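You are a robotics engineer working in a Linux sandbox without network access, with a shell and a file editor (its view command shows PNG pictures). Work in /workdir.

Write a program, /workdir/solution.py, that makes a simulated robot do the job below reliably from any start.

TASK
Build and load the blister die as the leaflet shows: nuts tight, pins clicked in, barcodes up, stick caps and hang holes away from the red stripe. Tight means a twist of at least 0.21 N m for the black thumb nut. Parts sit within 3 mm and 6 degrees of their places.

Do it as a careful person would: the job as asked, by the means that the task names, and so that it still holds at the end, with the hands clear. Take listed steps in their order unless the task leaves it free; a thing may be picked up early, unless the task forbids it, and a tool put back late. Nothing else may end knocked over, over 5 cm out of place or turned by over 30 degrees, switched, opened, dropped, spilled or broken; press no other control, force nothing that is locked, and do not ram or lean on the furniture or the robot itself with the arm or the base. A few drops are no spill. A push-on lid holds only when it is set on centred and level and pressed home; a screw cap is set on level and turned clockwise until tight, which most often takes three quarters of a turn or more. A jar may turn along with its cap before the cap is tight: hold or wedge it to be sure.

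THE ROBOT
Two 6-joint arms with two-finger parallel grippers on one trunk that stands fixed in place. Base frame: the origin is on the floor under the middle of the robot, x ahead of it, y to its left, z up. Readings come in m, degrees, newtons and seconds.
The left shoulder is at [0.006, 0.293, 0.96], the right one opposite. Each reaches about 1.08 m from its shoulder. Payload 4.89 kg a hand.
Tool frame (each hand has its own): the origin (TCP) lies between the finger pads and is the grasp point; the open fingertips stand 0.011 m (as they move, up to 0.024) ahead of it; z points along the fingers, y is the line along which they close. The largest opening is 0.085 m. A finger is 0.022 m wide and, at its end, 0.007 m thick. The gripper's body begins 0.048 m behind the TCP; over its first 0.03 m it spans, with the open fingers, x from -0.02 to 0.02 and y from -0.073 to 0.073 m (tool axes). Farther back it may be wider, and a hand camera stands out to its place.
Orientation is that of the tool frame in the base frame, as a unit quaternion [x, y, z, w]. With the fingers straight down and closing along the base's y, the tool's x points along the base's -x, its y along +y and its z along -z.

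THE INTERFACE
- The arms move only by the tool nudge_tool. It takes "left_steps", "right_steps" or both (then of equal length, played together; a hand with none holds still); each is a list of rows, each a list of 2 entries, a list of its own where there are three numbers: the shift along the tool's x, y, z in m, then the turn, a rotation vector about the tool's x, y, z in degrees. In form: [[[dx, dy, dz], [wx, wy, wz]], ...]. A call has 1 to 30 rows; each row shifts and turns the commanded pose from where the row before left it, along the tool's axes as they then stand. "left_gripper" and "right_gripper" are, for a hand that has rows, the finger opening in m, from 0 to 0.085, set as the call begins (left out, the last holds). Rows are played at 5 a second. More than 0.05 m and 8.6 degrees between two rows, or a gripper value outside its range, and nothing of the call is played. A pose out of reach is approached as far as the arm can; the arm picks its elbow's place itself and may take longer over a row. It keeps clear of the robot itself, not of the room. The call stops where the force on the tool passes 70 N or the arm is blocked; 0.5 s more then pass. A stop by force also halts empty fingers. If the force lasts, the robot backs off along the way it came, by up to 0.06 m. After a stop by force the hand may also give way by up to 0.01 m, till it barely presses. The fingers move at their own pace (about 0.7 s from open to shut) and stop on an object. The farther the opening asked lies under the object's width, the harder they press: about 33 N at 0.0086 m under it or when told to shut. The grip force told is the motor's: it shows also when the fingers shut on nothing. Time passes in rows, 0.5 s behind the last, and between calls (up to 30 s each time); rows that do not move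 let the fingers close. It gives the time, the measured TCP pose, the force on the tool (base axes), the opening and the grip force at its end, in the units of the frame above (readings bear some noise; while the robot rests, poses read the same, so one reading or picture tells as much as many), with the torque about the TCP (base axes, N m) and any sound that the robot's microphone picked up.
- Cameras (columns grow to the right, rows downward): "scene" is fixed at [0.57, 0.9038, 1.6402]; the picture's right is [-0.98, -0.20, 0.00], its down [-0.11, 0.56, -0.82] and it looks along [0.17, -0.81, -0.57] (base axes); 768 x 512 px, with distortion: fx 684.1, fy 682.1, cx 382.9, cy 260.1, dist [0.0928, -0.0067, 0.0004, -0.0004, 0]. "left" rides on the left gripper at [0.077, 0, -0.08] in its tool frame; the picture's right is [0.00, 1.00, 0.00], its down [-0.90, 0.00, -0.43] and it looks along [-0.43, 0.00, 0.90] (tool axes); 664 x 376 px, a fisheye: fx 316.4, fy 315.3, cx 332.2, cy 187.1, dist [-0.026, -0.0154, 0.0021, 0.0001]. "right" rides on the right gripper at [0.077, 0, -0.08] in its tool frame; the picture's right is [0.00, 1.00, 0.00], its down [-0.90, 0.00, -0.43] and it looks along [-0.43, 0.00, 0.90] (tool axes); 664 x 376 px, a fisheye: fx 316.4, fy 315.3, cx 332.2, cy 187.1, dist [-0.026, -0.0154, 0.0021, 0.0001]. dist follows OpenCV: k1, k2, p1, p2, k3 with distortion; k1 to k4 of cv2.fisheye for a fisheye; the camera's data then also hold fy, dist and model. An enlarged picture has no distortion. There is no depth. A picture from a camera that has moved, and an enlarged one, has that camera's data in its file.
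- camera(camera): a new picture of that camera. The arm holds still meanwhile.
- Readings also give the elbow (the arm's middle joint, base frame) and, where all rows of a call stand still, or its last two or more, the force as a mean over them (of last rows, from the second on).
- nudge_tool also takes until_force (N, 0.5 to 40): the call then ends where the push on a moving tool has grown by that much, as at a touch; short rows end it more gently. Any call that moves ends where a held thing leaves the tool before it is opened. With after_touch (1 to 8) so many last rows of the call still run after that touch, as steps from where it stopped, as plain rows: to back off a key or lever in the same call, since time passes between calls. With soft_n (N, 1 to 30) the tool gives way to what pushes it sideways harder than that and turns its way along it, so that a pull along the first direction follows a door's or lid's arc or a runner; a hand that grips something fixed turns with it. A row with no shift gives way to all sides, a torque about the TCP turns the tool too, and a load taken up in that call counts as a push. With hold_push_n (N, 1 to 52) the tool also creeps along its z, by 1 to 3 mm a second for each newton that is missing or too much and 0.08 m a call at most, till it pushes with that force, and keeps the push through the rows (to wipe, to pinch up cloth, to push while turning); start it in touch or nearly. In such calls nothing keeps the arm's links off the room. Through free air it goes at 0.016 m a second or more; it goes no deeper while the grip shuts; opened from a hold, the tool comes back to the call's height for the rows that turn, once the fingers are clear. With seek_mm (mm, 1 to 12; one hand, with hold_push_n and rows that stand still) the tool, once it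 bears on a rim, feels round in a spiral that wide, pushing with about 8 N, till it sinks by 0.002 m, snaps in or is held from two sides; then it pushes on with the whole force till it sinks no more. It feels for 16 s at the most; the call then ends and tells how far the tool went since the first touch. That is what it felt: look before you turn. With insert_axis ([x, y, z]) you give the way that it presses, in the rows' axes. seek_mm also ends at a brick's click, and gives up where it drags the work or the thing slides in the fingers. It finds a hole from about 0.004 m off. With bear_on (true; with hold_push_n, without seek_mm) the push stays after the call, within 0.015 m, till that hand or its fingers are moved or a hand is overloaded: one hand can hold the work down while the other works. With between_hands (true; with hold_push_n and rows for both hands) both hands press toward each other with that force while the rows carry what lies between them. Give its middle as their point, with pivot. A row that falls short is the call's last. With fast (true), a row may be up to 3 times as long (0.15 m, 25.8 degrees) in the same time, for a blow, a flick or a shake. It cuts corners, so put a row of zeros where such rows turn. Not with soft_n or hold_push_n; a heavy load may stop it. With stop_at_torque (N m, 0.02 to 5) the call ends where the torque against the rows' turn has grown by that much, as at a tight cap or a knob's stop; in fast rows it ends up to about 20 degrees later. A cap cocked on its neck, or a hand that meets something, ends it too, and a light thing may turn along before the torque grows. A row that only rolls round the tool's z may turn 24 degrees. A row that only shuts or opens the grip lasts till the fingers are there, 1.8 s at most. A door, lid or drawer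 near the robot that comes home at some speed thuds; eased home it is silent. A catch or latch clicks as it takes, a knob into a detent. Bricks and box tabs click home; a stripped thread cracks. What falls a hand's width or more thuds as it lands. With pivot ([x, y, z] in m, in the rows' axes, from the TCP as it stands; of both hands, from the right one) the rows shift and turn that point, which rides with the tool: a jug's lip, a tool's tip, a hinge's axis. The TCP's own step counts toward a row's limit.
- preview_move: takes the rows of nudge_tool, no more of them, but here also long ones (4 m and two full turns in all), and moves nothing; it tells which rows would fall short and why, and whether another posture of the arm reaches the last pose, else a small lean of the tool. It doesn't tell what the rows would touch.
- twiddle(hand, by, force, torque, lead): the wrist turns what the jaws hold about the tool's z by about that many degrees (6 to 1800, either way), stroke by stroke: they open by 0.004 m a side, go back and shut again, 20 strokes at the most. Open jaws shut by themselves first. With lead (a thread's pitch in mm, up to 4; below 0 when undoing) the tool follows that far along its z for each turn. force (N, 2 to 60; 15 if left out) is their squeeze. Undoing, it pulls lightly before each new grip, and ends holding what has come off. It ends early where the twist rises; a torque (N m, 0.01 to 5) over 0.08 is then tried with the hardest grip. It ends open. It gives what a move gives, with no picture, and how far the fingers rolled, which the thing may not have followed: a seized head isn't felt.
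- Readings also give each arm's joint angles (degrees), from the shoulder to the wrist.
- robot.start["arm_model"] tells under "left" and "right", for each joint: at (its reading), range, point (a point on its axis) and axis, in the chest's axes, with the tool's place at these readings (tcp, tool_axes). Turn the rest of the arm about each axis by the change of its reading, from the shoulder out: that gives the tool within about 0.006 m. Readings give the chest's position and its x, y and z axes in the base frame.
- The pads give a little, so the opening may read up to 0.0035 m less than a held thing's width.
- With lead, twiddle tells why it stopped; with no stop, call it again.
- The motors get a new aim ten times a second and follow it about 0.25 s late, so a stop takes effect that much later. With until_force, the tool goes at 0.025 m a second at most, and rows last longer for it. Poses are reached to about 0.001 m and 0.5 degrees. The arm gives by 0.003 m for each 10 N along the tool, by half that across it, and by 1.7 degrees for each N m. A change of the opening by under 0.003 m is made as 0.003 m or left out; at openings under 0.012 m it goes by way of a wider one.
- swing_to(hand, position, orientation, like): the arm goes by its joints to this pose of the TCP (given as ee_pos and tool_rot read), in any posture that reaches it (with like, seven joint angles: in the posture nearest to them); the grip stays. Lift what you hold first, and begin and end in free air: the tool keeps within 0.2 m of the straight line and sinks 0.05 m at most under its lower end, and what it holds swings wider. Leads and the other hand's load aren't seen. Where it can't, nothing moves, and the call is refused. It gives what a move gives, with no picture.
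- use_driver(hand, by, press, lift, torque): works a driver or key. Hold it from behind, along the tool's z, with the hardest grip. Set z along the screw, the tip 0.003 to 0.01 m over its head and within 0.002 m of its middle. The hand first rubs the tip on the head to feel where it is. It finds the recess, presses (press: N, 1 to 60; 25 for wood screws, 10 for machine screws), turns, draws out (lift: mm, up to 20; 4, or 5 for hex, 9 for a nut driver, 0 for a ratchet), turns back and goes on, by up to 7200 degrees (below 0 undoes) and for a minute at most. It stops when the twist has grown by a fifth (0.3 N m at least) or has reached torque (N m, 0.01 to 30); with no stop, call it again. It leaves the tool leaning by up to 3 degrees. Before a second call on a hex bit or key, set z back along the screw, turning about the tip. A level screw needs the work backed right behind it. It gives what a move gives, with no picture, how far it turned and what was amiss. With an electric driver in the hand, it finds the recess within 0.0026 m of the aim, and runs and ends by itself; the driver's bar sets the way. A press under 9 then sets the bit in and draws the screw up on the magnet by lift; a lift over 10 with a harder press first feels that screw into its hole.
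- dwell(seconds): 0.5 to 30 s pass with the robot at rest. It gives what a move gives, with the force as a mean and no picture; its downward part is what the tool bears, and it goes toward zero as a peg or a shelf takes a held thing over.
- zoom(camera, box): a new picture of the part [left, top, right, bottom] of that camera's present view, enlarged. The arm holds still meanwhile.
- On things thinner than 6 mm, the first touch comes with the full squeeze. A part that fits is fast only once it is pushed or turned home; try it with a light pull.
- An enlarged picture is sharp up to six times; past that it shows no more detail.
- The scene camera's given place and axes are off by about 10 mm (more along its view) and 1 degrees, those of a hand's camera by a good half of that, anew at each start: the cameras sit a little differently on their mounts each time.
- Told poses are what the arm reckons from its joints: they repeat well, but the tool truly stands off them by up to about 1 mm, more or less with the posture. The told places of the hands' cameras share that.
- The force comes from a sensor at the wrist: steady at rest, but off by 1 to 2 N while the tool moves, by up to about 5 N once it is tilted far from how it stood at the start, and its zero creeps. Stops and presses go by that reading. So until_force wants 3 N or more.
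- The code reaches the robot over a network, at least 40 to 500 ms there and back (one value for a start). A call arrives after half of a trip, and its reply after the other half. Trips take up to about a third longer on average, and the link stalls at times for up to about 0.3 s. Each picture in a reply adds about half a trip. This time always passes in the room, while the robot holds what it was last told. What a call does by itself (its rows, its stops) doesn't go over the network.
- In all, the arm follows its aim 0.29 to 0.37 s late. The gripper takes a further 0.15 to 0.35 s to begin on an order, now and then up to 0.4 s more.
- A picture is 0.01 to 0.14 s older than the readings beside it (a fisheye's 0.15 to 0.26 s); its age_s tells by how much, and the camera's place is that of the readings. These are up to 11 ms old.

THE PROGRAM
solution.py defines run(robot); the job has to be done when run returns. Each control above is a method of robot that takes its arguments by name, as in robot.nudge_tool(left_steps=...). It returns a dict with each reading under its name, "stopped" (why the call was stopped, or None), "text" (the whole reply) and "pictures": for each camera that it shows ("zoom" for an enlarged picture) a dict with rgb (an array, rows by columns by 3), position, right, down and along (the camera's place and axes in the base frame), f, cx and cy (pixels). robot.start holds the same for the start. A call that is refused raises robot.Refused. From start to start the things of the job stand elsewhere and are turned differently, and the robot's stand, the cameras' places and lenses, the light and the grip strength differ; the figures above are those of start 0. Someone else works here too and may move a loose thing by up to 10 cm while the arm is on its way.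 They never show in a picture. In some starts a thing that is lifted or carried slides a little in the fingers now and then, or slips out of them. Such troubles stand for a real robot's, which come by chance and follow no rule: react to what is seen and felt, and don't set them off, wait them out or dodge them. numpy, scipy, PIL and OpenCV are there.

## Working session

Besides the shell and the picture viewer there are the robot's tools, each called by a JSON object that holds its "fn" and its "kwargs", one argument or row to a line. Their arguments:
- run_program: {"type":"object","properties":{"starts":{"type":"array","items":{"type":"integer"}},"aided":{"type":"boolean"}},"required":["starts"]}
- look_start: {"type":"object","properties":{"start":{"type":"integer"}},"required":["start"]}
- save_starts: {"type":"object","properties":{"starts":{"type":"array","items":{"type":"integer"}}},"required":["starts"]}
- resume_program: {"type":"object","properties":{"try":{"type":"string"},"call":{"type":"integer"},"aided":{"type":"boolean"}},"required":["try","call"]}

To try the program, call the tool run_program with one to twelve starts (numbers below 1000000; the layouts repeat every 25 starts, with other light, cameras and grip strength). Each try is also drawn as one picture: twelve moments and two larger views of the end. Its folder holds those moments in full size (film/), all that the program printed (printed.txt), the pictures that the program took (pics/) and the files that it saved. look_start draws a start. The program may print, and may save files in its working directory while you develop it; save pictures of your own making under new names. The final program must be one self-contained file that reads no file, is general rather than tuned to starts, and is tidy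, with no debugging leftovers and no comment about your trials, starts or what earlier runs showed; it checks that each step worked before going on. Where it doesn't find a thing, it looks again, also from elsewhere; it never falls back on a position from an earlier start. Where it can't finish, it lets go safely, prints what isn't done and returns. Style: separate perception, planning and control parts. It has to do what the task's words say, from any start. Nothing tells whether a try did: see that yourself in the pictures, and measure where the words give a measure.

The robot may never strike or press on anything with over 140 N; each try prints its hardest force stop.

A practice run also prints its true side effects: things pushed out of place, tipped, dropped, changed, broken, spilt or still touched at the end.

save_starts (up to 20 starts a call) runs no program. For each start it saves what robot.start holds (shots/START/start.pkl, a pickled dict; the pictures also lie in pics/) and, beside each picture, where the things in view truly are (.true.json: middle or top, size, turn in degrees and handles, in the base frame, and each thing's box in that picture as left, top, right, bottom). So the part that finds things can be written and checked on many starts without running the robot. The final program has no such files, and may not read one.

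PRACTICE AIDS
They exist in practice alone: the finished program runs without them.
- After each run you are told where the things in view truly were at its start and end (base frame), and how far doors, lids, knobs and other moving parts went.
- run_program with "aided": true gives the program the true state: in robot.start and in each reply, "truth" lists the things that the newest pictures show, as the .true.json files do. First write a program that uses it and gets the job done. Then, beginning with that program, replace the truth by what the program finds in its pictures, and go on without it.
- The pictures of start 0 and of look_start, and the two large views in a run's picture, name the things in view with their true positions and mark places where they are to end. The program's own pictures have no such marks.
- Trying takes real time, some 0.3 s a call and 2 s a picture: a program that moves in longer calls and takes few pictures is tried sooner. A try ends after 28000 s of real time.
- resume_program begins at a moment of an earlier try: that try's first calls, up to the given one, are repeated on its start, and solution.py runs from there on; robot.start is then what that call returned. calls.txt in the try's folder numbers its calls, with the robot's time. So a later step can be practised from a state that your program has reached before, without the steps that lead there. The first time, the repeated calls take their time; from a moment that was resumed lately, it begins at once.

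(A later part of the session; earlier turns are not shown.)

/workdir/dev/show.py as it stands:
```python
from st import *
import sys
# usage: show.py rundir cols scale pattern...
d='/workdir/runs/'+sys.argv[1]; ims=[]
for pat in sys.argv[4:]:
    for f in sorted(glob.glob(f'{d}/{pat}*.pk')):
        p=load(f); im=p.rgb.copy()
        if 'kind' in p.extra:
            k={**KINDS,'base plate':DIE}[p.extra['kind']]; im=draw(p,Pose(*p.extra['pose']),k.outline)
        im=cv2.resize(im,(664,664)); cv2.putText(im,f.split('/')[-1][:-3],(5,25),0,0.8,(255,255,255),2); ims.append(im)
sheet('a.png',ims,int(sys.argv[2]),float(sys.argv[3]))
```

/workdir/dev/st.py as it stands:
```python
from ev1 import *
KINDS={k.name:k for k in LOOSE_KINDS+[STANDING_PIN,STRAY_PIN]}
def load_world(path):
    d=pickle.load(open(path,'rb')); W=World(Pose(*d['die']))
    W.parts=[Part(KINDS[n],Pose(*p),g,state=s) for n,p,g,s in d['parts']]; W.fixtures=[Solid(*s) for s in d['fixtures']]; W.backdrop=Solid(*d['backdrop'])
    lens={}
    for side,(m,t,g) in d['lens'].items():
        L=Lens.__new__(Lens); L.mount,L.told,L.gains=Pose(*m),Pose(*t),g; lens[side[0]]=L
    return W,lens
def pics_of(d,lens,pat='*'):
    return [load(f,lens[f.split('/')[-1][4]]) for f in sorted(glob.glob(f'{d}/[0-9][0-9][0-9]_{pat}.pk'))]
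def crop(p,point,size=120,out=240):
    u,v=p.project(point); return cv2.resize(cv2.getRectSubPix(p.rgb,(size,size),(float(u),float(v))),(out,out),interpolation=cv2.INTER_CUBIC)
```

```bash
cd /workdir/dev; sed -n 76,170p ../runs/025_start62/log.txt | cut -c1-170
```

```text
= rack_pins True 451.8 pic 50
= clear_round_die True 451.8 pic 50
  seen 51 riser bar [-0.1 -0.3  0. ] -0.1 (1.00 1.00)
  seen 52 riser bar [-0.3  0.   0. ] -0.0 (1.00 0.90)
take riser bar right t=463.8 pic=52 at [-142.  392.   12.] yaw 54 lean 0 w 24.0 cost 0.0+0.1 
  feel t=466.1 d=[-0.1  0.3  0.5] r=[ 0.2 -0.   0. ] w=29.5 g=0.1 F=[0.6 0.9 0.5]
  shut w=23.9 g=38.9
    [472.3] w=11.6 g=0.1 ['stopped in row 4 (right hand): the held thing left the tool; the commanded pose is now the']
  move trouble the right arm was stopped in row 4 (right hand): the held thing left the tool; the commanded pose is now the measured one [122.5 429.7 -11.8] [ -0.5  -0.2 
Trying again: the right arm was stopped in row 4 (right hand): the held thing left the tool; the commanded pose is now the measured one
recover right [-122.  326.  104.] load False
  forget riser bar held [-123.  326.   98.] pic 52
  scan riser bar False pic 55 495.9
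  seen 56 riser bar [ 4.  -6.4  0. ] 0.0 (0.23 0.93)
  seen 57 riser bar [-4.4  0.1  0. ] 0.0 (0.35 0.95)
  seen 58 riser bar [ 1.2 -7.1  0. ] 0.0 (0.31 0.97)
  seen 59 riser bar [ 1.9 -5.7  0. ] -0.4 (0.17 0.92)
  seen 60 riser bar [-2.9 -0.1  0. ] -0.1 (0.32 0.93)
  seen 61 riser bar [0.3 0.2 0. ] -0.1 (1.00 1.00)
  seen 62 riser bar [-0.2  0.1  0. ] 0.0 (1.00 0.90)
take riser bar right t=528.6 pic=62 at [-138.  215.   12.] yaw 122 lean 0 w 24.0 cost 0.0+0.4 
  feel t=531.0 d=[-0.  -0.8  0.7] r=[ 0.  -0.2 -0.5] w=30.4 g=0.1 F=[0.6 0.5 0.3]
  shut w=23.9 g=38.4
  feel t=546.9 d=[-0.4 -0.2 21.1] r=[-0.   0.2  0.1] w=23.9 g=38.5 F=[-2.1  0.8 -0.4]
    [565.0] w=23.9 g=38.5 ['the right tool went since the first touch: [0.0001, 0.0008, -0.0008]']
  seek t=565.0 d=[-0.4  0.4 15.3] r=[-0.2 -0.7 -0.7] w=23.9 g=38.5 F=[-1.6 -7.1  6.9]
  feel t=566.2 d=[-0.7  0.6 15.3] r=[-0.2 -0.7 -0.4] w=23.9 g=39.1 F=[-0.8 -2.3  1.1]
    [572.9] w=23.9 g=38.7 ['the right tool went since the first touch: [-0.001, -0.0019, -0.0002]', 'stopped in row 3 (right hand): it sank and bears again, or is held fr
  seek t=572.9 d=[-1.4 -0.9 14.9] r=[ 0.9 -0.5  0.2] w=23.9 g=38.7 F=[ 2.   1.5 -0.4]
  feel t=574.1 d=[-1.  -0.6 14.9] r=[ 0.3 -0.5  0.2] w=23.9 g=39.1 F=[0.3 1.4 0.8]
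    [579.9] w=23.9 g=39.0 ['the right tool went since the first touch: [0.0009, 0.0018, 0.0]', 'stopped in row 3 (right hand): it sank and bears again, or is held from tw
  seek t=579.9 d=[-0.1  1.  14.7] r=[-0.6 -0.2  0.4] w=23.9 g=39.0 F=[1.1 0.  0.8]
Trying again: a riser bar doesn't go over the studs
recover right [   0. -103.   42.] load True
lay down at [-138.  215.   12.]
  feel t=595.3 d=[ 0.  -0.2 12.7] r=[-0.2 -0.  -0.1] w=23.9 g=38.5 F=[0.4 0.9 1.2]
Trying again: something lies where a riser bar is to be laid down
recover right [-137.  214.   30.] load True
lay down at [-138.  215.   12.]
  feel t=608.3 d=[ 0.  -0.2 12.7] r=[-0.1  0.2 -0.1] w=23.9 g=39.4 F=[0.3 0.6 1.5]
Trying again: something lies where a riser bar is to be laid down
recover right [-137.  214.   30.] load True
lay down at [-138.  215.   12.]
  ! load slid 66 riser bar [  0.   0. -12.] [-0. -2. -0.]
  feel t=621.7 d=[0.8 0.2 3. ] r=[-0.2  0.2  0. ] w=23.9 g=38.8 F=[ 0.6  0.5 -0.7]
  seen 68 riser bar [0. 0. 0.] 0.0 (0.00 0.73)
  seen 69 riser bar [-4.3  0.1  0. ] 0.0 (0.34 0.95)
  seen 70 riser bar [ 1.2 -7.5  0. ] 0.0 (0.28 0.99)
  seen 71 riser bar [ 0.4 -6.7  0. ] -2.3 (0.10 0.90)
  seen 72 riser bar [ 2.6 -0.2  0. ] -0.2 (0.38 0.87)
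  seen 73 riser bar [0.3 0.4 0. ] 0.1 (1.00 1.00)
  seen 74 riser bar [-0.1  0.3  0. ] 0.0 (0.98 0.87)
take riser bar right t=657.5 pic=74 at [-137.  215.   12.] yaw -58 lean 0 w 24.0 cost 0.0+0.4 
  feel t=659.7 d=[-0.4 -0.6  0.8] r=[-0.1  0.1 -0. ] w=30.4 g=0.0 F=[0.8 0.9 1. ]
  shut w=23.9 g=38.4
  feel t=676.3 d=[-0.  -0.4  1.9] r=[ 0.1 -0.1 -0.2] w=23.9 g=38.3 F=[-2.   0.5  3.2]
  seen 76 riser bar [-0.  -0.5  0. ] -0.0 (0.96 0.91)
= set_riser True 681.1 pic 76
  seen 77 riser bar [0.  1.3 0. ] -8.1 (0.09 0.90)
  seen 78 riser bar [-4.3  0.5  0. ] 0.1 (0.34 0.95)
  seen 79 riser bar [-1.2  1.6  0. ] -3.8 (0.11 0.87)
  seen 80 riser bar [2.  0.1 0. ] 0.2 (0.31 0.93)
  seen 81 riser bar [ 1.8 -0.9  0. ] 0.1 (0.38 0.90)
search riser bar pic 81
  add riser bar [-164.  408.   12.] 57 pic 87
  scan riser bar True pic 87 737.5
  seen 88 riser bar [-0.2 -0.1  0. ] -0.1 (0.57 1.00)
  forget riser bar loose [-164.  408.   12.] pic 88
  scan riser bar False pic 91 767.5
  take: plan anew 767.5 91
Trying again: no riser bar could be taken
recover left [-165.  410.  134.]  False
  seen 93 riser bar [0. 0. 0.] 0.0 (0.00 0.49)
  seen 94 riser bar [-4.1  0.2  0. ] 0.1 (0.36 0.95)
  seen 95 riser bar [-1.8  1.9  0. ] -3.7 (0.09 0.88)
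  seen 96 riser bar [2.1 3.1 0. ] -2.6 (0.15 0.95)
  seen 97 riser bar [ 1.7 -0.7  0. ] 0.0 (0.37 0.90)
search riser bar pic 97
  add riser bar [-164.  408.   12.] 57 pic 101
  scan riser bar True pic 101 817.5
  seen 102 riser bar [-0.4  0.   0. ] 0.0 (0.57 1.00)
  forget riser bar loose [-164.  408.   12.] pic 102
  scan riser bar False pic 105 847.5
  take: plan anew 847.5 105
Trying again: no riser bar could be taken
recover left [-165.  410.  134.]  False
  seen 107 riser bar [-2.4 -0.   0. ] 6.0 (0.00 0.52)
  seen 108 riser bar [-4.   0.5  0. ] 0.1 (0.35 0.95)
  seen 109 riser bar [-1.8  1.9  0. ] -3.8 (0.10 0.88)
  seen 110 riser bar [2.3 0.3 0. ] 0.1 (0.31 0.93)
  seen 111 riser bar [ 1.7 -0.5  0. ] 0.0 (0.42 0.88)
search riser bar pic 111
  scan riser bar False pic 186 1189.6
Giving up: a riser bar is not to be found
recover right [ 105. -483.  148.]  False
```

```bash
cd /workdir/dev; cat src/45_world.py
```

```text
# ----------------------------------------------------------------------------
# Perception: what is known about the table
# ----------------------------------------------------------------------------

@dataclass(eq=False)
class Part:
    kind: Kind
    pose: Pose
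    grain: float = 0.0          # the size of a pixel in the sharpest look at it
    credit: float = 1.0         # how well the latest pictures bore it out
    state: str = "loose"        # or "held" or "home"
    failed: list = field(default_factory=list)      # the grips that were tried on it in vain

    @property
    def solid(self):
        return self.kind.solid.at(self.pose)


class World:
    """The die, the fixed things round it and the parts seen so far."""
    WORK_AREA = (mm(-240, -640, -100), mm(235, 540, 100))
    TABLE_TOP = (mm(-240, -800, -70), mm(700, 800, -12))

    def __init__(self, die):
        self.die, self.parts, self.lost = die, [], {}
        self.table = Solid.of(self.TABLE_TOP).at(die)
        self.fixtures = [DIE.solid.at(die)]
        self.backdrop = self.walls([170 * MM], [0.0], 600 * MM)

    def standing(self, *without):
        """All that stands on the table."""
        parts = [part.solid for part in self.parts if part not in without and part.state != "held"]
        return Solid.union([*self.fixtures, *parts])

    def opaque(self, *without):
        return self.standing(*without, *(part for part in self.parts if part.kind is BLISTER))

    def obstacles(self, *without):
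        return Solid.union([self.backdrop, self.standing(*without)])

    def loose(self, *kinds):
        return [part for part in self.parts if part.kind in kinds and part.state == "loose"]

    def loose_round(self, parts):
        """These loose parts and their loose neighbours."""
        near = Solid.union(part.solid for part in parts)
        return [part for part in self.parts if part.state == "loose" and part.solid.clearance(near) < 25 * MM]

    def missing(self, kind):
        return kind.count - sum(part.kind.family is kind.family for part in self.parts)

    def forget(self, part):
        self.parts = [other for other in self.parts if other is not part]
        self.lost[part.kind.family] = part.pose.p

    def refit(self, picture, part):
        """Fits a part near where it was last seen; a pin may turn out to lie the other way round."""
        cover = self.opaque(part).near(part.pose.p, 0.2)
        guesses = [part.pose] + [part.pose @ Pose.level(*2 * PIN_MIDDLE, 180)] * (part.kind is PIN)
        search = (4 if part.kind.small else 6) * MM
        fits = [fit_part(picture, part.kind, guess, search, cover=cover) for guess in guesses]
        return max(fits, key=lambda fit: fit.merit)

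    @staticmethod
    def grain(picture, pose):
        """The size of a pixel on the table at that place, as far as it shows detail."""
        line = picture.pose.p - pose.p
        return np.linalg.norm(line) / picture.f / unit(line)[2]

    def observe(self, picture, kinds):
        """Brings the loose parts up to date with a picture, and takes in new ones of these kinds."""
        doubtful = [part for part in self.loose(*LOOSE_KINDS) if not self.follow(picture, part)]
        self.parts = [part for part in self.parts if part not in doubtful]
        for kind in kinds:
            fits = [fit for z in self.heights(kind)
                    for fit in find_parts(picture, kind, z, lambda guess: self.may_lie(picture, kind, guess))]
            for fit in sorted(fits, key=lambda fit: -fit.merit):
                if self.may_lie(picture, kind, fit.pose):
                    self.add(Part(kind, fit.pose, self.grain(picture, fit.pose), fit.merit))
        self.parts += [part for part in doubtful if part.solid.clearance(self.standing()) > -4 * MM]
        for part in sorted(self.loose(*LOOSE_KINDS), key=lambda part: part.credit):
            if part.credit < 0.35 or self.missing(part.kind) < 0:
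                self.forget(part)

    def heights(self, kind):
        """Where a part may lie: on its block, on the table or, once one has got lost, on the plate or the board."""
        perched = [TABLE - kind.perch.corners[:, 2].min()] if kind.perch else []
        dropped_on = [DIE.height, DIE.height + RISER.height + BOARD.height] * (kind in self.lost and kind is not PIN)
        return perched + [TABLE + surface + kind.height for surface in [0.0] + dropped_on]

    def may_lie(self, picture, kind, pose):
        middle = pose(kind.solid.middles[0] * vec(1, 1, 0))
        if Solid.of(self.WORK_AREA).at(self.die).distance(middle) > 0 or self.grain(picture, pose) > 1.6 * MM:
            return False
        if kind.small and (self.standing().hides(middle, picture.pose.p) or in_sight(picture, kind, pose) < 0.95):
            return False
        foot = pose.p[2] - kind.height
        if not self.perched(kind, pose) and foot > self.standing().top(middle + UP * (foot - middle[2] + MM)) + 2 * MM:
            return False
        if any(part.solid.grown(mm(0, 0, 30)).clearance(kind.solid.at(pose)) < -4 * MM for part in self.loose(kind)):
            return False
        lesser = self.loose(*(other for other in LOOSE_KINDS[LOOSE_KINDS.index(kind) + 1:] if other.small))
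        blocks = [block.grown(-3 * MM) for block in self.fixtures[1:]]
        others = Solid.union([self.fixtures[0], *blocks, *(part.solid for part in self.parts if part not in lesser)])
        return kind.solid.at(pose).clearance(others) > -4 * MM

    def is_on_die(self, part):
        return BUILT_DIE.distance(self.die.inv(part.pose.p)) < 0 and not self.perched(part.kind, part.pose)

    def once_built(self):
        """The world as it will be with the die built and the rest left where it is."""
        world = copy(self)
        world.backdrop = Solid.union([self.backdrop, BUILT_DIE.grown(3 * MM).at(self.die)])
        return world

    def perched(self, kind, pose):
        return kind.perch is not None and abs(pose.p[2] - self.heights(kind)[0]) < 2 * MM

    def block_under(self, part):
        """The block that a part lies on, if it is known."""
        return next((block for block in self.fixtures[1:] if block.distance(part.pose.raised(-14 * MM).p) < 0), None)

    def add(self, part):
        """Takes in a newly seen part; small ones that it covers were a mistake."""
        self.parts = [other for other in self.parts
                      if other.state != "loose" or other.solid.clearance(part.solid) > -4 * MM] + [part]
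        if self.perched(part.kind, part.pose) and not self.block_under(part):
            self.fixtures.append(part.kind.perch.at(part.pose))

    def follow(self, picture, part):
        """Refines a part if the picture shows it well; returns False if the picture should show it and doesn't."""
        kind, grain = part.kind, self.grain(picture, part.pose)
        if grain > 1.2 * MM or in_sight(picture, kind, part.pose) < (0.98 if kind.small else 0.7):
            return True
        fit = self.refit(picture, part)
        if fit.sight < (0.7 if kind.small else 0.55):
            return True
        part.credit = (part.credit + fit.share) / 2
        news = grain < 1.3 * part.grain or fit.pose.gap(part.pose)[0] > 4 * grain + 2 * MM
        if news and fit.share > kind.good and fit.sight > 0.7:
            part.pose, part.grain = fit.pose, grain
        return fit.share > kind.good

    def unexplained_brass(self, picture):
        """Lines of sight to what may be pins that aren't known."""
        known = [part.solid for part in self.parts if part.kind.family in (PIN, NUT, STICK, CARD)]
        lines = brass_lines(picture, Solid.union(known + self.fixtures[1:]).grown(0.5 * MM))
        return [line for line in lines if self.grain(picture, Pose.level(*line[0])) < 1.6 * MM
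                and self.table.distance(line[0] - UP * 0.03) < 0 < self.backdrop.distance(line[0])]

    def locate_pin(self, line, pictures):
        """Takes in the pin on a line of sight, however it lies, if pictures from other sides bear it out."""
        lines = [line]
        for picture in pictures:
            lines += [other for other in self.unexplained_brass(picture) if crosses(line, other)][:1]
        if len(lines) >= 3:
            middle = np.mean(lines, 0)[np.var(lines, 0).sum(1).argmin()]
            pose, share = fit_stray_pin(pictures, middle, self.opaque().near(middle, 0.15))
            if share > STRAY_PIN.good:
                self.parts.append(self.pin_at(pose(PIN_MIDDLE), pose.R[:, 0]))

    def pin_at(self, middle, axis):
        """The pin whose head has this middle and axis: in a hole, flat on the table, or astray."""
        board = [part.pose for part in self.parts if part.kind is BOARD and part.state == "home"]
        holes = [(hole, "loose") for hole in self.die(RACK_HOLES)]
        for hole, state in holes + [(pose(place), "home") for pose in board for place in PIN_HOLES]:
            if abs(axis[2]) > 0.9 and np.linalg.norm((middle - hole - UP * 11 * MM) * vec(1, 1, 0.4)) < 3 * MM:
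                return Part(STANDING_PIN, Pose.level(*hole), 0.3 * MM, state=state)
        lowest = self.standing().top(middle) + PIN.height
        flat = abs(axis[2]) < 0.15 and middle[2] < lowest + 2 * MM
        middle = vec(*middle[:2], lowest if flat else max(lowest, middle[2]))
        R = spin(bearing(axis)) @ turn(vec(0, 0 if flat else -np.degrees(np.arcsin(axis[2])), 0))
        kind = PIN if flat and lowest < TABLE + 7 * MM else STRAY_PIN
        return Part(kind, Pose(middle, R) @ Pose.level(*-PIN_MIDDLE), 0.3 * MM)

    def map_backdrop(self, pictures):
        """Marks what stands behind the parts: in each strip, all beyond the farthest bit of bare mat."""
        ahead, across = np.arange(100, 340, 4) * MM, np.arange(-520, 520, 10) * MM
        grid = self.die(np.stack([*np.meshgrid(ahead, across), np.full((len(across), len(ahead)), -12 * MM)], -1))
        free = np.zeros(grid.shape[:2], bool)
        for picture in pictures:
            pixels = picture.project(grid)
            green = picture.shows(pixels) & (sample(picture.cue("red"), pixels) < -0.06)
            free |= ndimage.binary_opening(green, np.ones((2, 3)))
        for part in self.parts:
            free |= part.solid.distance(grid * vec(1, 1, 0) + UP * part.pose.p[2]) < 15 * MM
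        feet = np.where(free, ahead, ahead[0]).max(1).reshape(-1, 4).min(1)
        self.backdrop = self.walls(feet, across.reshape(-1, 4).mean(1), 40 * MM)

    def walls(self, feet, places, width):
        """Strips of wall that lean back from these places on the table."""
        wall = Solid.of((vec(0, -width / 2, 0), vec(0.2, width / 2, 0.3)))
        return Solid.union(wall.at(self.die @ Pose(vec(foot, y, -DIE.height), turn(vec(0, 18, 0))))
                           for foot, y in zip(feet, places))
```

```bash
cd /workdir/dev; python3 show.py 025_start62 4 0.62 053 054 055 063 064 065 066 087 088 089 090 091; cat src/30_fit.py
```

```text
# ----------------------------------------------------------------------------
# Perception: fitting a part's edges to pictures
# ----------------------------------------------------------------------------

@dataclass
class Edges:
    """Points on edges, each with its edge's direction and the way out of the side where `cue` is high."""
    cue: str
    points: np.ndarray
    along: np.ndarray
    outward: np.ndarray

    def only(self, kept):
        return Edges(self.cue, self.points[kept], self.along[kept], self.outward[kept])

    def rising(self, cue):
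        """The same edges with another cue, which is high on the outside."""
        return Edges(cue, self.points, self.along, -self.outward)


def line_edges(cue, a, b, outward, step=2 * MM, trim=1 * MM):
    length = np.linalg.norm(b - a)
    places = np.linspace(trim, length - trim, max(3, int(length / step)))[:, None]
    along = np.tile(unit(b - a), (len(places), 1))
    return Edges(cue, a + places * along, along, np.tile(outward, (len(places), 1)))


def rectangle_edges(cue, middle, size, step=2 * MM):
    """A level rectangle with the cue high inside it."""
    x, y = vec(size[0] / 2, 0, 0), vec(0, size[1] / 2, 0)
    return [line_edges(cue, middle + out - side, middle + out + side, unit(out), min(step, np.linalg.norm(side) / 4))
            for out, side in ((x, y), (-x, y), (y, x), (-y, x))]


def circle_edges(cue, middle, radius, samples=24, inward=False):
    angles = np.arange(samples) * 2 * np.pi / samples
    out = np.stack([np.cos(angles), np.sin(angles), 0 * angles], 1)
    return Edges(cue, middle + radius * out, np.cross(UP, out), -out if inward else out)


def flank_edges(cue, start, end, radius, eye):
    """The two sides of a cylinder round the x axis, as seen from `eye`."""
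    middle, half = np.arctan2(eye[2], eye[1]), np.arccos(min(1.0, radius / np.hypot(eye[1], eye[2])))
    sides = [vec(0, np.cos(middle + a), np.sin(middle + a)) for a in (-half, half)]
    return [line_edges(cue, vec(start, 0, 0) + radius * out, vec(end, 0, 0) + radius * out, out) for out in sides]


def band_edges(cue, place, radius, eye, samples=16):
    """The near side of a ring round the x axis, where the cue falls along x."""
    angles = np.arctan2(eye[2], eye[1]) + np.linspace(-1.0, 1.0, samples)
    out = np.stack([0 * angles, np.cos(angles), np.sin(angles)], 1)
    ahead = np.tile(vec(1, 0, 0), (samples, 1))
    return Edges(cue, place * ahead + radius * out, np.cross(ahead, out), ahead)


def silhouette(cue, corners, eye, step):
    """The outline of the convex solid with these corners, as seen from `eye`."""
    middle = corners.mean(0)
    view = unit(middle - eye)
    across = np.linalg.svd(view[None])[2][1:]
    flat = (corners - eye) @ across.T / ((corners - eye) @ view)[:, None]
    ring = corners[cv2.convexHull(flat.astype(np.float32), returnPoints=False)[:, 0]]
    sides = np.roll(ring, -1, 0) - ring
    ends = np.cumsum(np.linalg.norm(np.cross(sides, view), axis=1))
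    places = np.arange(step / 2, ends[-1], step)
    side = np.searchsorted(ends, places)
    points = ring[side] + sides[side] * (1 - (ends[side] - places) / np.diff(ends, prepend=0)[side])[:, None]
    along = sides[side] / np.linalg.norm(sides[side], axis=1, keepdims=True)
    outward = np.cross(along, view)
    outward *= np.sign(((points - middle) * outward).sum(1, keepdims=True))
    return Edges(cue, points, along, outward)


def turned_corners(profile, samples=32):
    """Corners of a solid of revolution about the x axis; `profile` lists (place, radius) in mm."""
    angles = np.arange(samples) * 2 * np.pi / samples
    rings = [np.stack([np.full(samples, place), r * np.cos(angles), r * np.sin(angles)], 1) for place, r in profile]
    return np.concatenate(rings) * MM


@dataclass
class Matches:
    """Model points with the picture lines on which their edges were found."""
    picture: Picture
    points: np.ndarray
    normals: np.ndarray
    offsets: np.ndarray
    found: np.ndarray

    def misses(self, pose, camera=None):
        """How far, in pixels, the model at `pose` lies from the edges found."""
        pixels = self.picture.project(pose(self.points[self.found]), camera)
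        return (pixels * self.normals[self.found]).sum(1) - self.offsets[self.found]


def match_edges(picture, pose, edges, search):
    """Looks across each edge, `search` metres either way, for the steepest fall of its cue."""
    depth = picture.pose.inv(pose.p)[2]
    reach = int(np.clip(search * picture.f / max(depth, 0.05), 3, 80)) + 2
    steps = np.arange(-reach, reach + 1, dtype=float)
    rows = []
    for edge in edges:
        pixels = picture.project(pose(edge.points))
        along = picture.project(pose(edge.points + 1e-4 * edge.along)) - pixels
        along /= np.maximum(np.linalg.norm(along, axis=1, keepdims=True), 1e-9)
        normals = along[:, ::-1] * vec(1, -1)
        out = picture.project(pose(edge.points + 1e-4 * edge.outward)) - pixels
        normals *= np.where((normals * out).sum(1) < 0, -1, 1)[:, None]
        seen = picture.shows(pixels)
        if not seen.any():
            continue
        pixels, normals, along = pixels[seen], normals[seen], along[seen]
        track = pixels[:, None] + steps[None, :, None] * normals[:, None]
        image, least = picture.cue(edge.cue), CUES[edge.cue][1]
        profile = sum(sample(image, track + side * along[:, None]) for side in (-1.5, 0, 1.5)) / 3
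        fall = (profile[:, :-2] - profile[:, 2:]) * picture.shows(track[:, 1:-1])
        best = np.argmax((fall * (1 - 0.5 * (steps[1:-1] / reach) ** 2))[:, 1:-1], 1) + 1
        before, peak, after = (fall[np.arange(len(best)), best + k] for k in (-1, 0, 1))
        shift = np.clip(0.5 * (before - after) / np.minimum(before - 2 * peak + after, -1e-9), -1, 1)
        offsets = (pixels * normals).sum(1) + steps[best + 1] + shift
        rows.append((edge.points[seen], normals, offsets, peak > least / max(1.0, picture.f / 1200)))
    if not rows:
        return Matches(picture, np.zeros((0, 3)), np.zeros((0, 2)), np.zeros(0), np.zeros(0, bool))
    return Matches(picture, *(np.concatenate(column) for column in zip(*rows)))


def robust_solve(misses, unknowns, scale, prior=None):
    """Gauss-Newton on `misses(x)` that gives little weight to those beyond `scale`."""
    x, step = np.zeros(unknowns), 0.01
    prior = np.diag(1e-3 + (np.zeros(unknowns) if prior is None else np.asarray(prior)))
    base = misses(x)
    slopes = np.stack([(misses(step * e) - base) / step for e in np.eye(unknowns)], 1)
    for width in scale * vec(3, 2, 1.5, 1, 1, 1):
        now = base + slopes @ x
        weighted = slopes / (1 + (now / width) ** 2)[:, None] ** 2
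        x = x - np.linalg.solve(weighted.T @ slopes + prior, weighted.T @ now + prior @ x)
    return x


LEVEL = np.eye(6)[[0, 1, 5]]
LEVEL_ANY_HEIGHT = np.eye(6)[[0, 1, 2, 5]]
LENGTHWISE = np.eye(6)[[0]]
IN_THE_GRIP = np.eye(6)[[0, 2, 4]]
ANY_WAY_BUT_ROLL = np.eye(6)[[0, 1, 2, 4, 5]]


def nudged(pose, change):
    """The pose after a shift (mm) and a turn (degrees) in its own axes."""
    return pose @ Pose(change[:3] * MM, turn(change[3:]))


def fit_edges(pictures, pose, outline, freedom=LEVEL, search=6 * MM, tolerance=0.6 * MM):
    """Moves `pose` within `freedom` till `outline(eye)` lies on the pictures' edges.

    Returns the pose and the share of the visible outline that was found there."""
    share = 0.0
    for width in np.geomspace(search, 1.0 * MM, 5):
        matches = [match_edges(p, pose, outline(pose.inv(p.pose.p)), width) for p in pictures]
        scales = [m.picture.pose.inv(pose.p)[2] / m.picture.f / MM for m in matches]
        if sum(m.found.sum() for m in matches) < 4 * len(freedom):
            return pose, 0.0

        def misses(x, start=pose):
            moved = nudged(start, x @ freedom)
            return np.concatenate([m.misses(moved) * s for m, s in zip(matches, scales)])

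        x = robust_solve(misses, len(freedom), 0.45 * width / MM, np.full(len(freedom), 0.02))
        share = (np.abs(misses(x)) < max(tolerance / MM, 1.7 * max(scales))).sum() / sum(len(m.found) for m in matches)
        pose = nudged(pose, x @ freedom)
    return pose, share


def calibrate(lens, pictures, pose, outline):
    """Finds the camera's true mount from pictures of one level part; returns the part's pose and the misfit."""
    misfit = np.inf
    matches = []
    for picture in pictures:
        place, share = fit_edges([picture], pose, outline, LEVEL, 16 * MM)
        place, share = fit_edges([picture], place, outline, LEVEL_ANY_HEIGHT, 5 * MM)
        if share > 0.6:
            matches.append(match_edges(picture, place, outline(place.inv(picture.pose.p)), 1.5 * MM))
    if len(matches) < 4:
        return pose, misfit
    for scale in (30.0, 4.0, 1.0, 0.7):
        def misses(x):
            mount, place = nudged(lens.mount, x[:6]), nudged(pose, x[6:] @ LEVEL)
            return np.concatenate([m.misses(place, m.picture.tool @ mount) for m in matches])

        x = robust_solve(misses, 9, scale)
        misfit = float(np.percentile(np.abs(misses(x)), 80))
        lens.mount, pose = nudged(lens.mount, x[:6]), nudged(pose, x[6:] @ LEVEL)
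    return pose, misfit
```

View /workdir/out/a.png

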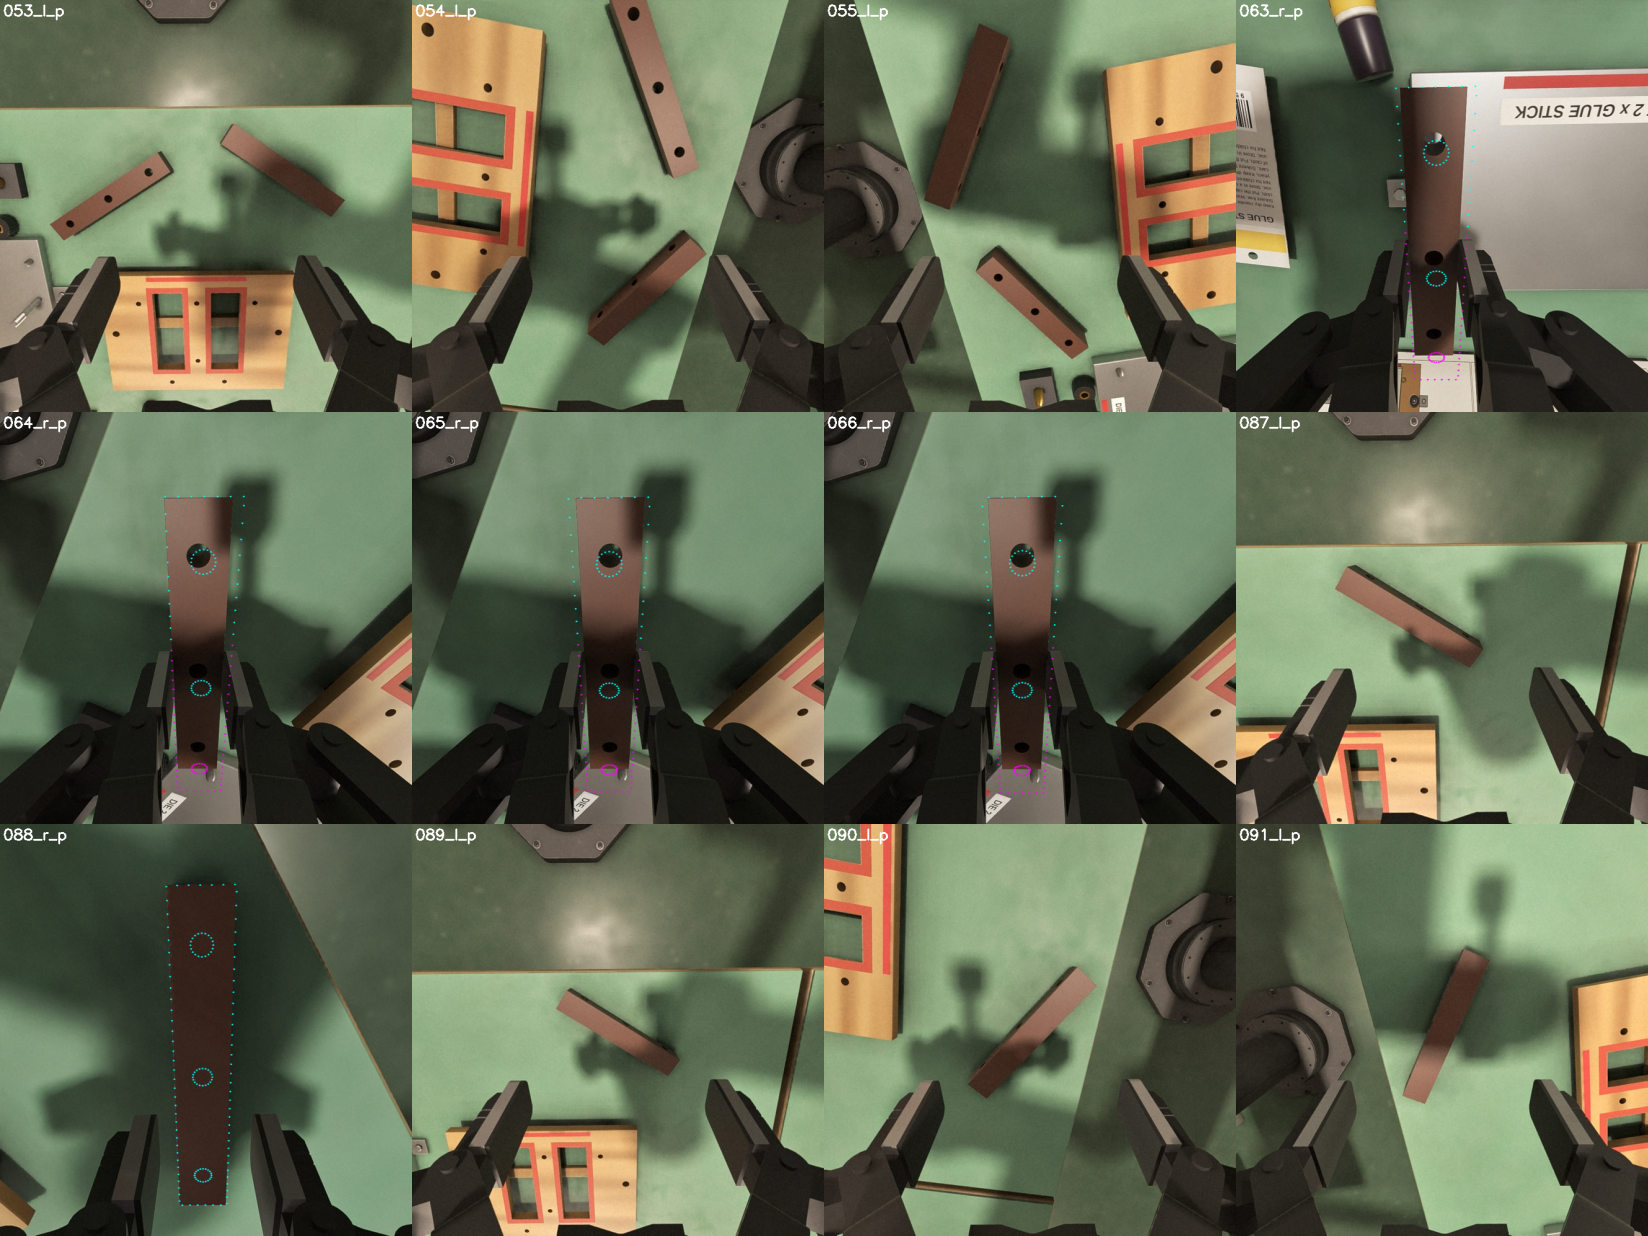

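```bash
cd /workdir/dev; sed -n 140,205p ../runs/025_start85/log.txt | cut -c1-150; echo ==64; sed -n 55,72p ../runs/025_start64/log.txt | cut -c1-150; echo ==70;  sed -n 66,112p ../runs/025_start70/log.txt | cut -c1-150
```

```text
  feel t=761.5 d=[ 0.2 -0.1  0.4] r=[-0.3  0.2 -0.1] w=42.0 g=0.0 F=[0.4 0.5 0.2]
  shut w=34.8 g=46.6
  feel t=777.6 d=[-0.1  0.4  1.9] r=[-0.1 -0.4  0.1] w=34.8 g=47.0 F=[ 0.4 -0.8  2.4]
  seen 92 nest board [-0.1  0.5  0. ] 0.2 (0.96 0.87)
= set_board True 781.9 pic 92
  seen 93 thumb nut [-0.   0.6  0. ] 0.0 (1.00 1.00)
  seen 94 thumb nut [ 0.1 -0.1  0. ] 0.0 (1.00 1.00)
take thumb nut right t=791.6 pic=94 at [-173.  161.    4.] yaw 52 lean 0 w 28.0 cost 0.0+0.0 
  feel t=794.2 d=[-0.1 -0.2  0.1] r=[ 0.2  0.1 -0.1] w=34.3 g=0.0 F=[ 0.7  0.  -0.1]
    [798.4] w=16.3 g=0.0 ['stopped in row 4 (right hand): the held thing left the tool; the commanded pose is now the']
Trying again: a thumb nut has slipped out of the fingers
recover right [-173.  161.   75.] load False
  forget thumb nut held [-172.  161.   64.] pic 94
  scan thumb nut False pic 97 819.1
  seen 98 thumb nut [0. 0. 0.] 0.0 (0.00 0.00)
  seen 99 thumb nut [-2.7  1.5  0. ] 0.0 (0.16 1.00)
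  seen 100 thumb nut [0. 0. 0.] 0.0 (0.00 1.00)
  seen 101 thumb nut [-1.2  1.8  0. ] 0.0 (0.14 1.00)
  seen 102 thumb nut [1.5 1.2 0. ] 0.0 (0.16 1.00)
  seen 103 thumb nut [-0.6  0.3  0. ] -0.0 (0.97 1.00)
  seen 104 thumb nut [0.1 0.1 0. ] -0.0 (0.86 1.00)
take thumb nut right t=849.4 pic=104 at [-100.   85.    4.] yaw 46 lean 10 w 28.0 cost 0.5+0.8 
  feel t=851.8 d=[ 0.   0.3 -0.5] r=[-0.1  0.4  0.2] w=34.1 g=0.0 F=[1.4 0.1 0.2]
  feel t=866.1 d=[-0.3 -0.2  5.4] r=[ 0.2  0.4 -0. ] w=27.6 g=46.6 F=[1.  0.5 0.7]
    [871.5] w=27.6 g=47.0 ['the right tool went since the first touch: [-0.0011, 0.0, -0.0033]', 'stopped in row 3 (right hand): it sank and bears aga
  seek t=871.5 d=[-1.  -0.3  2.3] r=[-0.1  0.3 -0. ] w=27.6 g=47.0 F=[0.7 1.1 0.8]
  feel t=884.7 d=[-0.2 -0.  -0.2] r=[-0.1  0.3 -0. ] w=34.3 g=0.0 F=[1.4 0.5 0.8]
  regrip 27.6 16.1 z 68.9
  regrip 27.6 17.1 z 67.6
  regrip 27.6 16.7 z 66.1
  regrip 27.6 16.8 z 64.5
  regrip 27.6 17.0 z 63.4
  regrip 27.6 17.0 z 62.1
  regrip 27.6 17.0 z 60.2
  regrip 27.6 17.0 z 59.1
  regrip 26.9 45.2 z 59.0
  draw_up True -0.02 [2, 2, 6, 12, 18, 28, 30, 30] z 58.8
= screw_on_nut True 999.3 pic 105
  seen 106 thumb nut [0. 0. 0.] 0.0 (0.00 0.00)
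  seen 107 thumb nut [-1.8 -0.   0. ] 0.0 (0.12 1.00)
  seen 108 thumb nut [-0.4 -1.9  0. ] 0.0 (0.22 1.00)
  seen 109 thumb nut [0. 0. 0.] 0.0 (0.00 1.00)
  seen 110 thumb nut [ 1.7 -0.5  0. ] 0.0 (0.14 1.00)
search thumb nut pic 110
  add thumb nut [-213.  141.    4.] 71 pic 138
  scan thumb nut True pic 138 1136.0
  seen 139 thumb nut [0.9 4.8 0. ] -0.0 (0.42 1.00)
  forget thumb nut loose [-213.  141.    4.] pic 139
  scan thumb nut False pic 142 1156.6
  take: plan anew 1156.6 142
Trying again: no thumb nut could be taken
recover right [-217.  146.  150.]  False
  seen 144 thumb nut [0. 0. 0.] 0.0 (0.00 1.00)
  seen 145 thumb nut [-1.5  0.2  0. ] 0.0 (0.12 1.00)
  seen 146 thumb nut [ 1.3 -1.7  0. ] 0.0 (0.17 1.00)
  seen 147 thumb nut [0. 0. 0.] 0.0 (0.00 1.00)
  seen 148 thumb nut [ 1.7 -1.   0. ] 0.0 (0.12 1.00)
search thumb nut pic 148
  add thumb nut [-213.  141.    4.] 90 pic 176
  scan thumb nut True pic 176 1302.4
  seen 177 thumb nut [1.6 3.4 0. ] -0.0 (0.36 1.00)
  forget thumb nut loose [-213.  141.    4.] pic 177
  scan thumb nut False pic 180 1323.2
  take: plan anew 1323.2 180
Trying again: no thumb nut could be taken
recover right [-217.  146.  150.]  False
==64
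  shut w=12.0 g=37.0
lay down at [-150.  200.   -6.]
  feel t=341.3 d=[ 0.8 -0.1  0.5] r=[ 0.2 -0.1  0.2] w=12.0 g=36.7 F=[-0.8  0.1  0.7]
  seen 50 guide pin [0.5 3.9 0. ] 0.6 (0.99 1.00)
  seen 51 guide pin [-0.1  0.1  0. ] 0.1 (0.97 1.00)
take guide pin right t=349.9 pic=51 at [-146.  200.   -6.] yaw -89 lean 16 w 11.8 cost 0.0+0.4 
  feel t=352.1 d=[0.1 0.6 1. ] r=[ 0.1 -0.1  0. ] w=17.6 g=0.0 F=[-0.1 -0.3  2.1]
  shut w=11.5 g=36.6
  feel t=366.6 d=[-0.  -0.8  0.6] r=[0.1 0.5 0. ] w=11.5 g=37.8 F=[0.4 2.5 1.3]
  seen 52 standing guide pin [0. 0. 0.] 0.0 (0.00 0.08)
  seen 53 standing guide pin [ 0.2 -0.6  0. ] 0.0 (0.97 1.00)
= rack_pins True 376.8 pic 53
  seen 54 riser bar [-0.5  1.1  0. ] -0.3 (0.98 0.70)
  seen 55 guide pin [-0.6 -0.2  0. ] 0.8 (1.00 0.72)
Giving up: no guide pin can be reached
recover right [-169.   54.  106.]  False
= rack_pins False 384.3 pic 56
= clear_round_die True 384.3 pic 56
==70
  feel t=479.5 d=[-0.2 -0.4  2.1] r=[-0.1  0.1 -0.3] w=17.3 g=0.0 F=[ 0.1 -0.1  0.9]
  shut w=11.5 g=39.5
lay down at [-150. -250.   -6.]
  feel t=497.5 d=[0.  0.5 0.3] r=[ 0.4  0.  -0.2] w=11.5 g=40.1 F=[0.4 0.1 0.8]
  seen 58 guide pin [-0.1 -0.6  0. ] 0.1 (0.99 1.00)
  seen 59 guide pin [0.4 0.  0. ] -0.4 (0.98 1.00)
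take guide pin right t=512.4 pic=59 at [-150. -249.   -6.] yaw 150 lean 20 w 11.8 cost 0.2+0.1 
  feel t=515.4 d=[1.1 0.1 1.7] r=[-0.   0.5  0.1] w=17.3 g=0.0 F=[0.6 0.  0. ]
  shut w=11.5 g=40.1
  feel t=532.9 d=[0.4 0.1 0.5] r=[-0.1  0.3 -0. ] w=11.5 g=39.4 F=[-0.5 -1.4  1.8]
  seen 60 standing guide pin [ 0.  -0.4  0. ] 0.0 (0.95 1.00)
= rack_pins True 537.7 pic 60
  seen 61 guide pin [-0.  -0.3  0. ] 1.3 (0.53 1.00)
  forget guide pin loose [ -41. -172.   -6.] pic 61
  examine [ -48. -163.   -8.] pic 63
  pin_at [ -46. -165.   -6.] [-0.57  0.82 -0.02] guide pin
  scan guide pin True pic 67 578.5
  take: plan anew 578.5 67
  seen 68 guide pin [ 0.  -0.2  0. ] 1.3 (0.53 1.00)
  forget guide pin loose [ -41. -172.   -6.] pic 68
  examine [ -48. -162.   -8.] pic 70
  pin_at [ -46. -165.   -6.] [-0.57  0.82 -0.06] guide pin
  scan guide pin True pic 74 619.2
  take: plan anew 619.2 74
  seen 75 guide pin [-0.1 -0.7  0. ] 1.6 (0.54 1.00)
  forget guide pin loose [ -42. -172.   -6.] pic 75
  examine [ -49. -162.   -8.] pic 77
  pin_at [ -46. -165.   -6.] [-0.57  0.82 -0.01] guide pin
  scan guide pin True pic 81 659.4
  take: plan anew 659.4 81
  seen 82 guide pin [-0.2 -0.   0. ] 1.4 (0.54 1.00)
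  forget guide pin loose [ -42. -172.   -6.] pic 82
  examine [ -49. -162.   -8.] pic 84
  pin_at [ -46. -165.   -6.] [-0.57  0.82  0.02] guide pin
  scan guide pin True pic 88 700.2
  take: plan anew 700.2 88
  seen 89 guide pin [-0.2 -0.3  0. ] 1.6 (0.54 1.00)
  forget guide pin loose [ -42. -172.   -6.] pic 89
  examine [ -49. -161.   -8.] pic 91
  pin_at [ -46. -165.   -6.] [-0.57  0.82 -0.02] guide pin
  scan guide pin True pic 95 741.2
  take: plan anew 741.2 95
  seen 96 guide pin [-0.2 -0.5  0. ] 1.7 (0.54 1.00)
  forget guide pin loose [ -42. -172.   -6.] pic 96
  examine [ -49. -162.   -8.] pic 98
  pin_at [ -46. -165.   -6.] [-0.57  0.82  0.01] guide pin
  scan guide pin True pic 102 781.9
```

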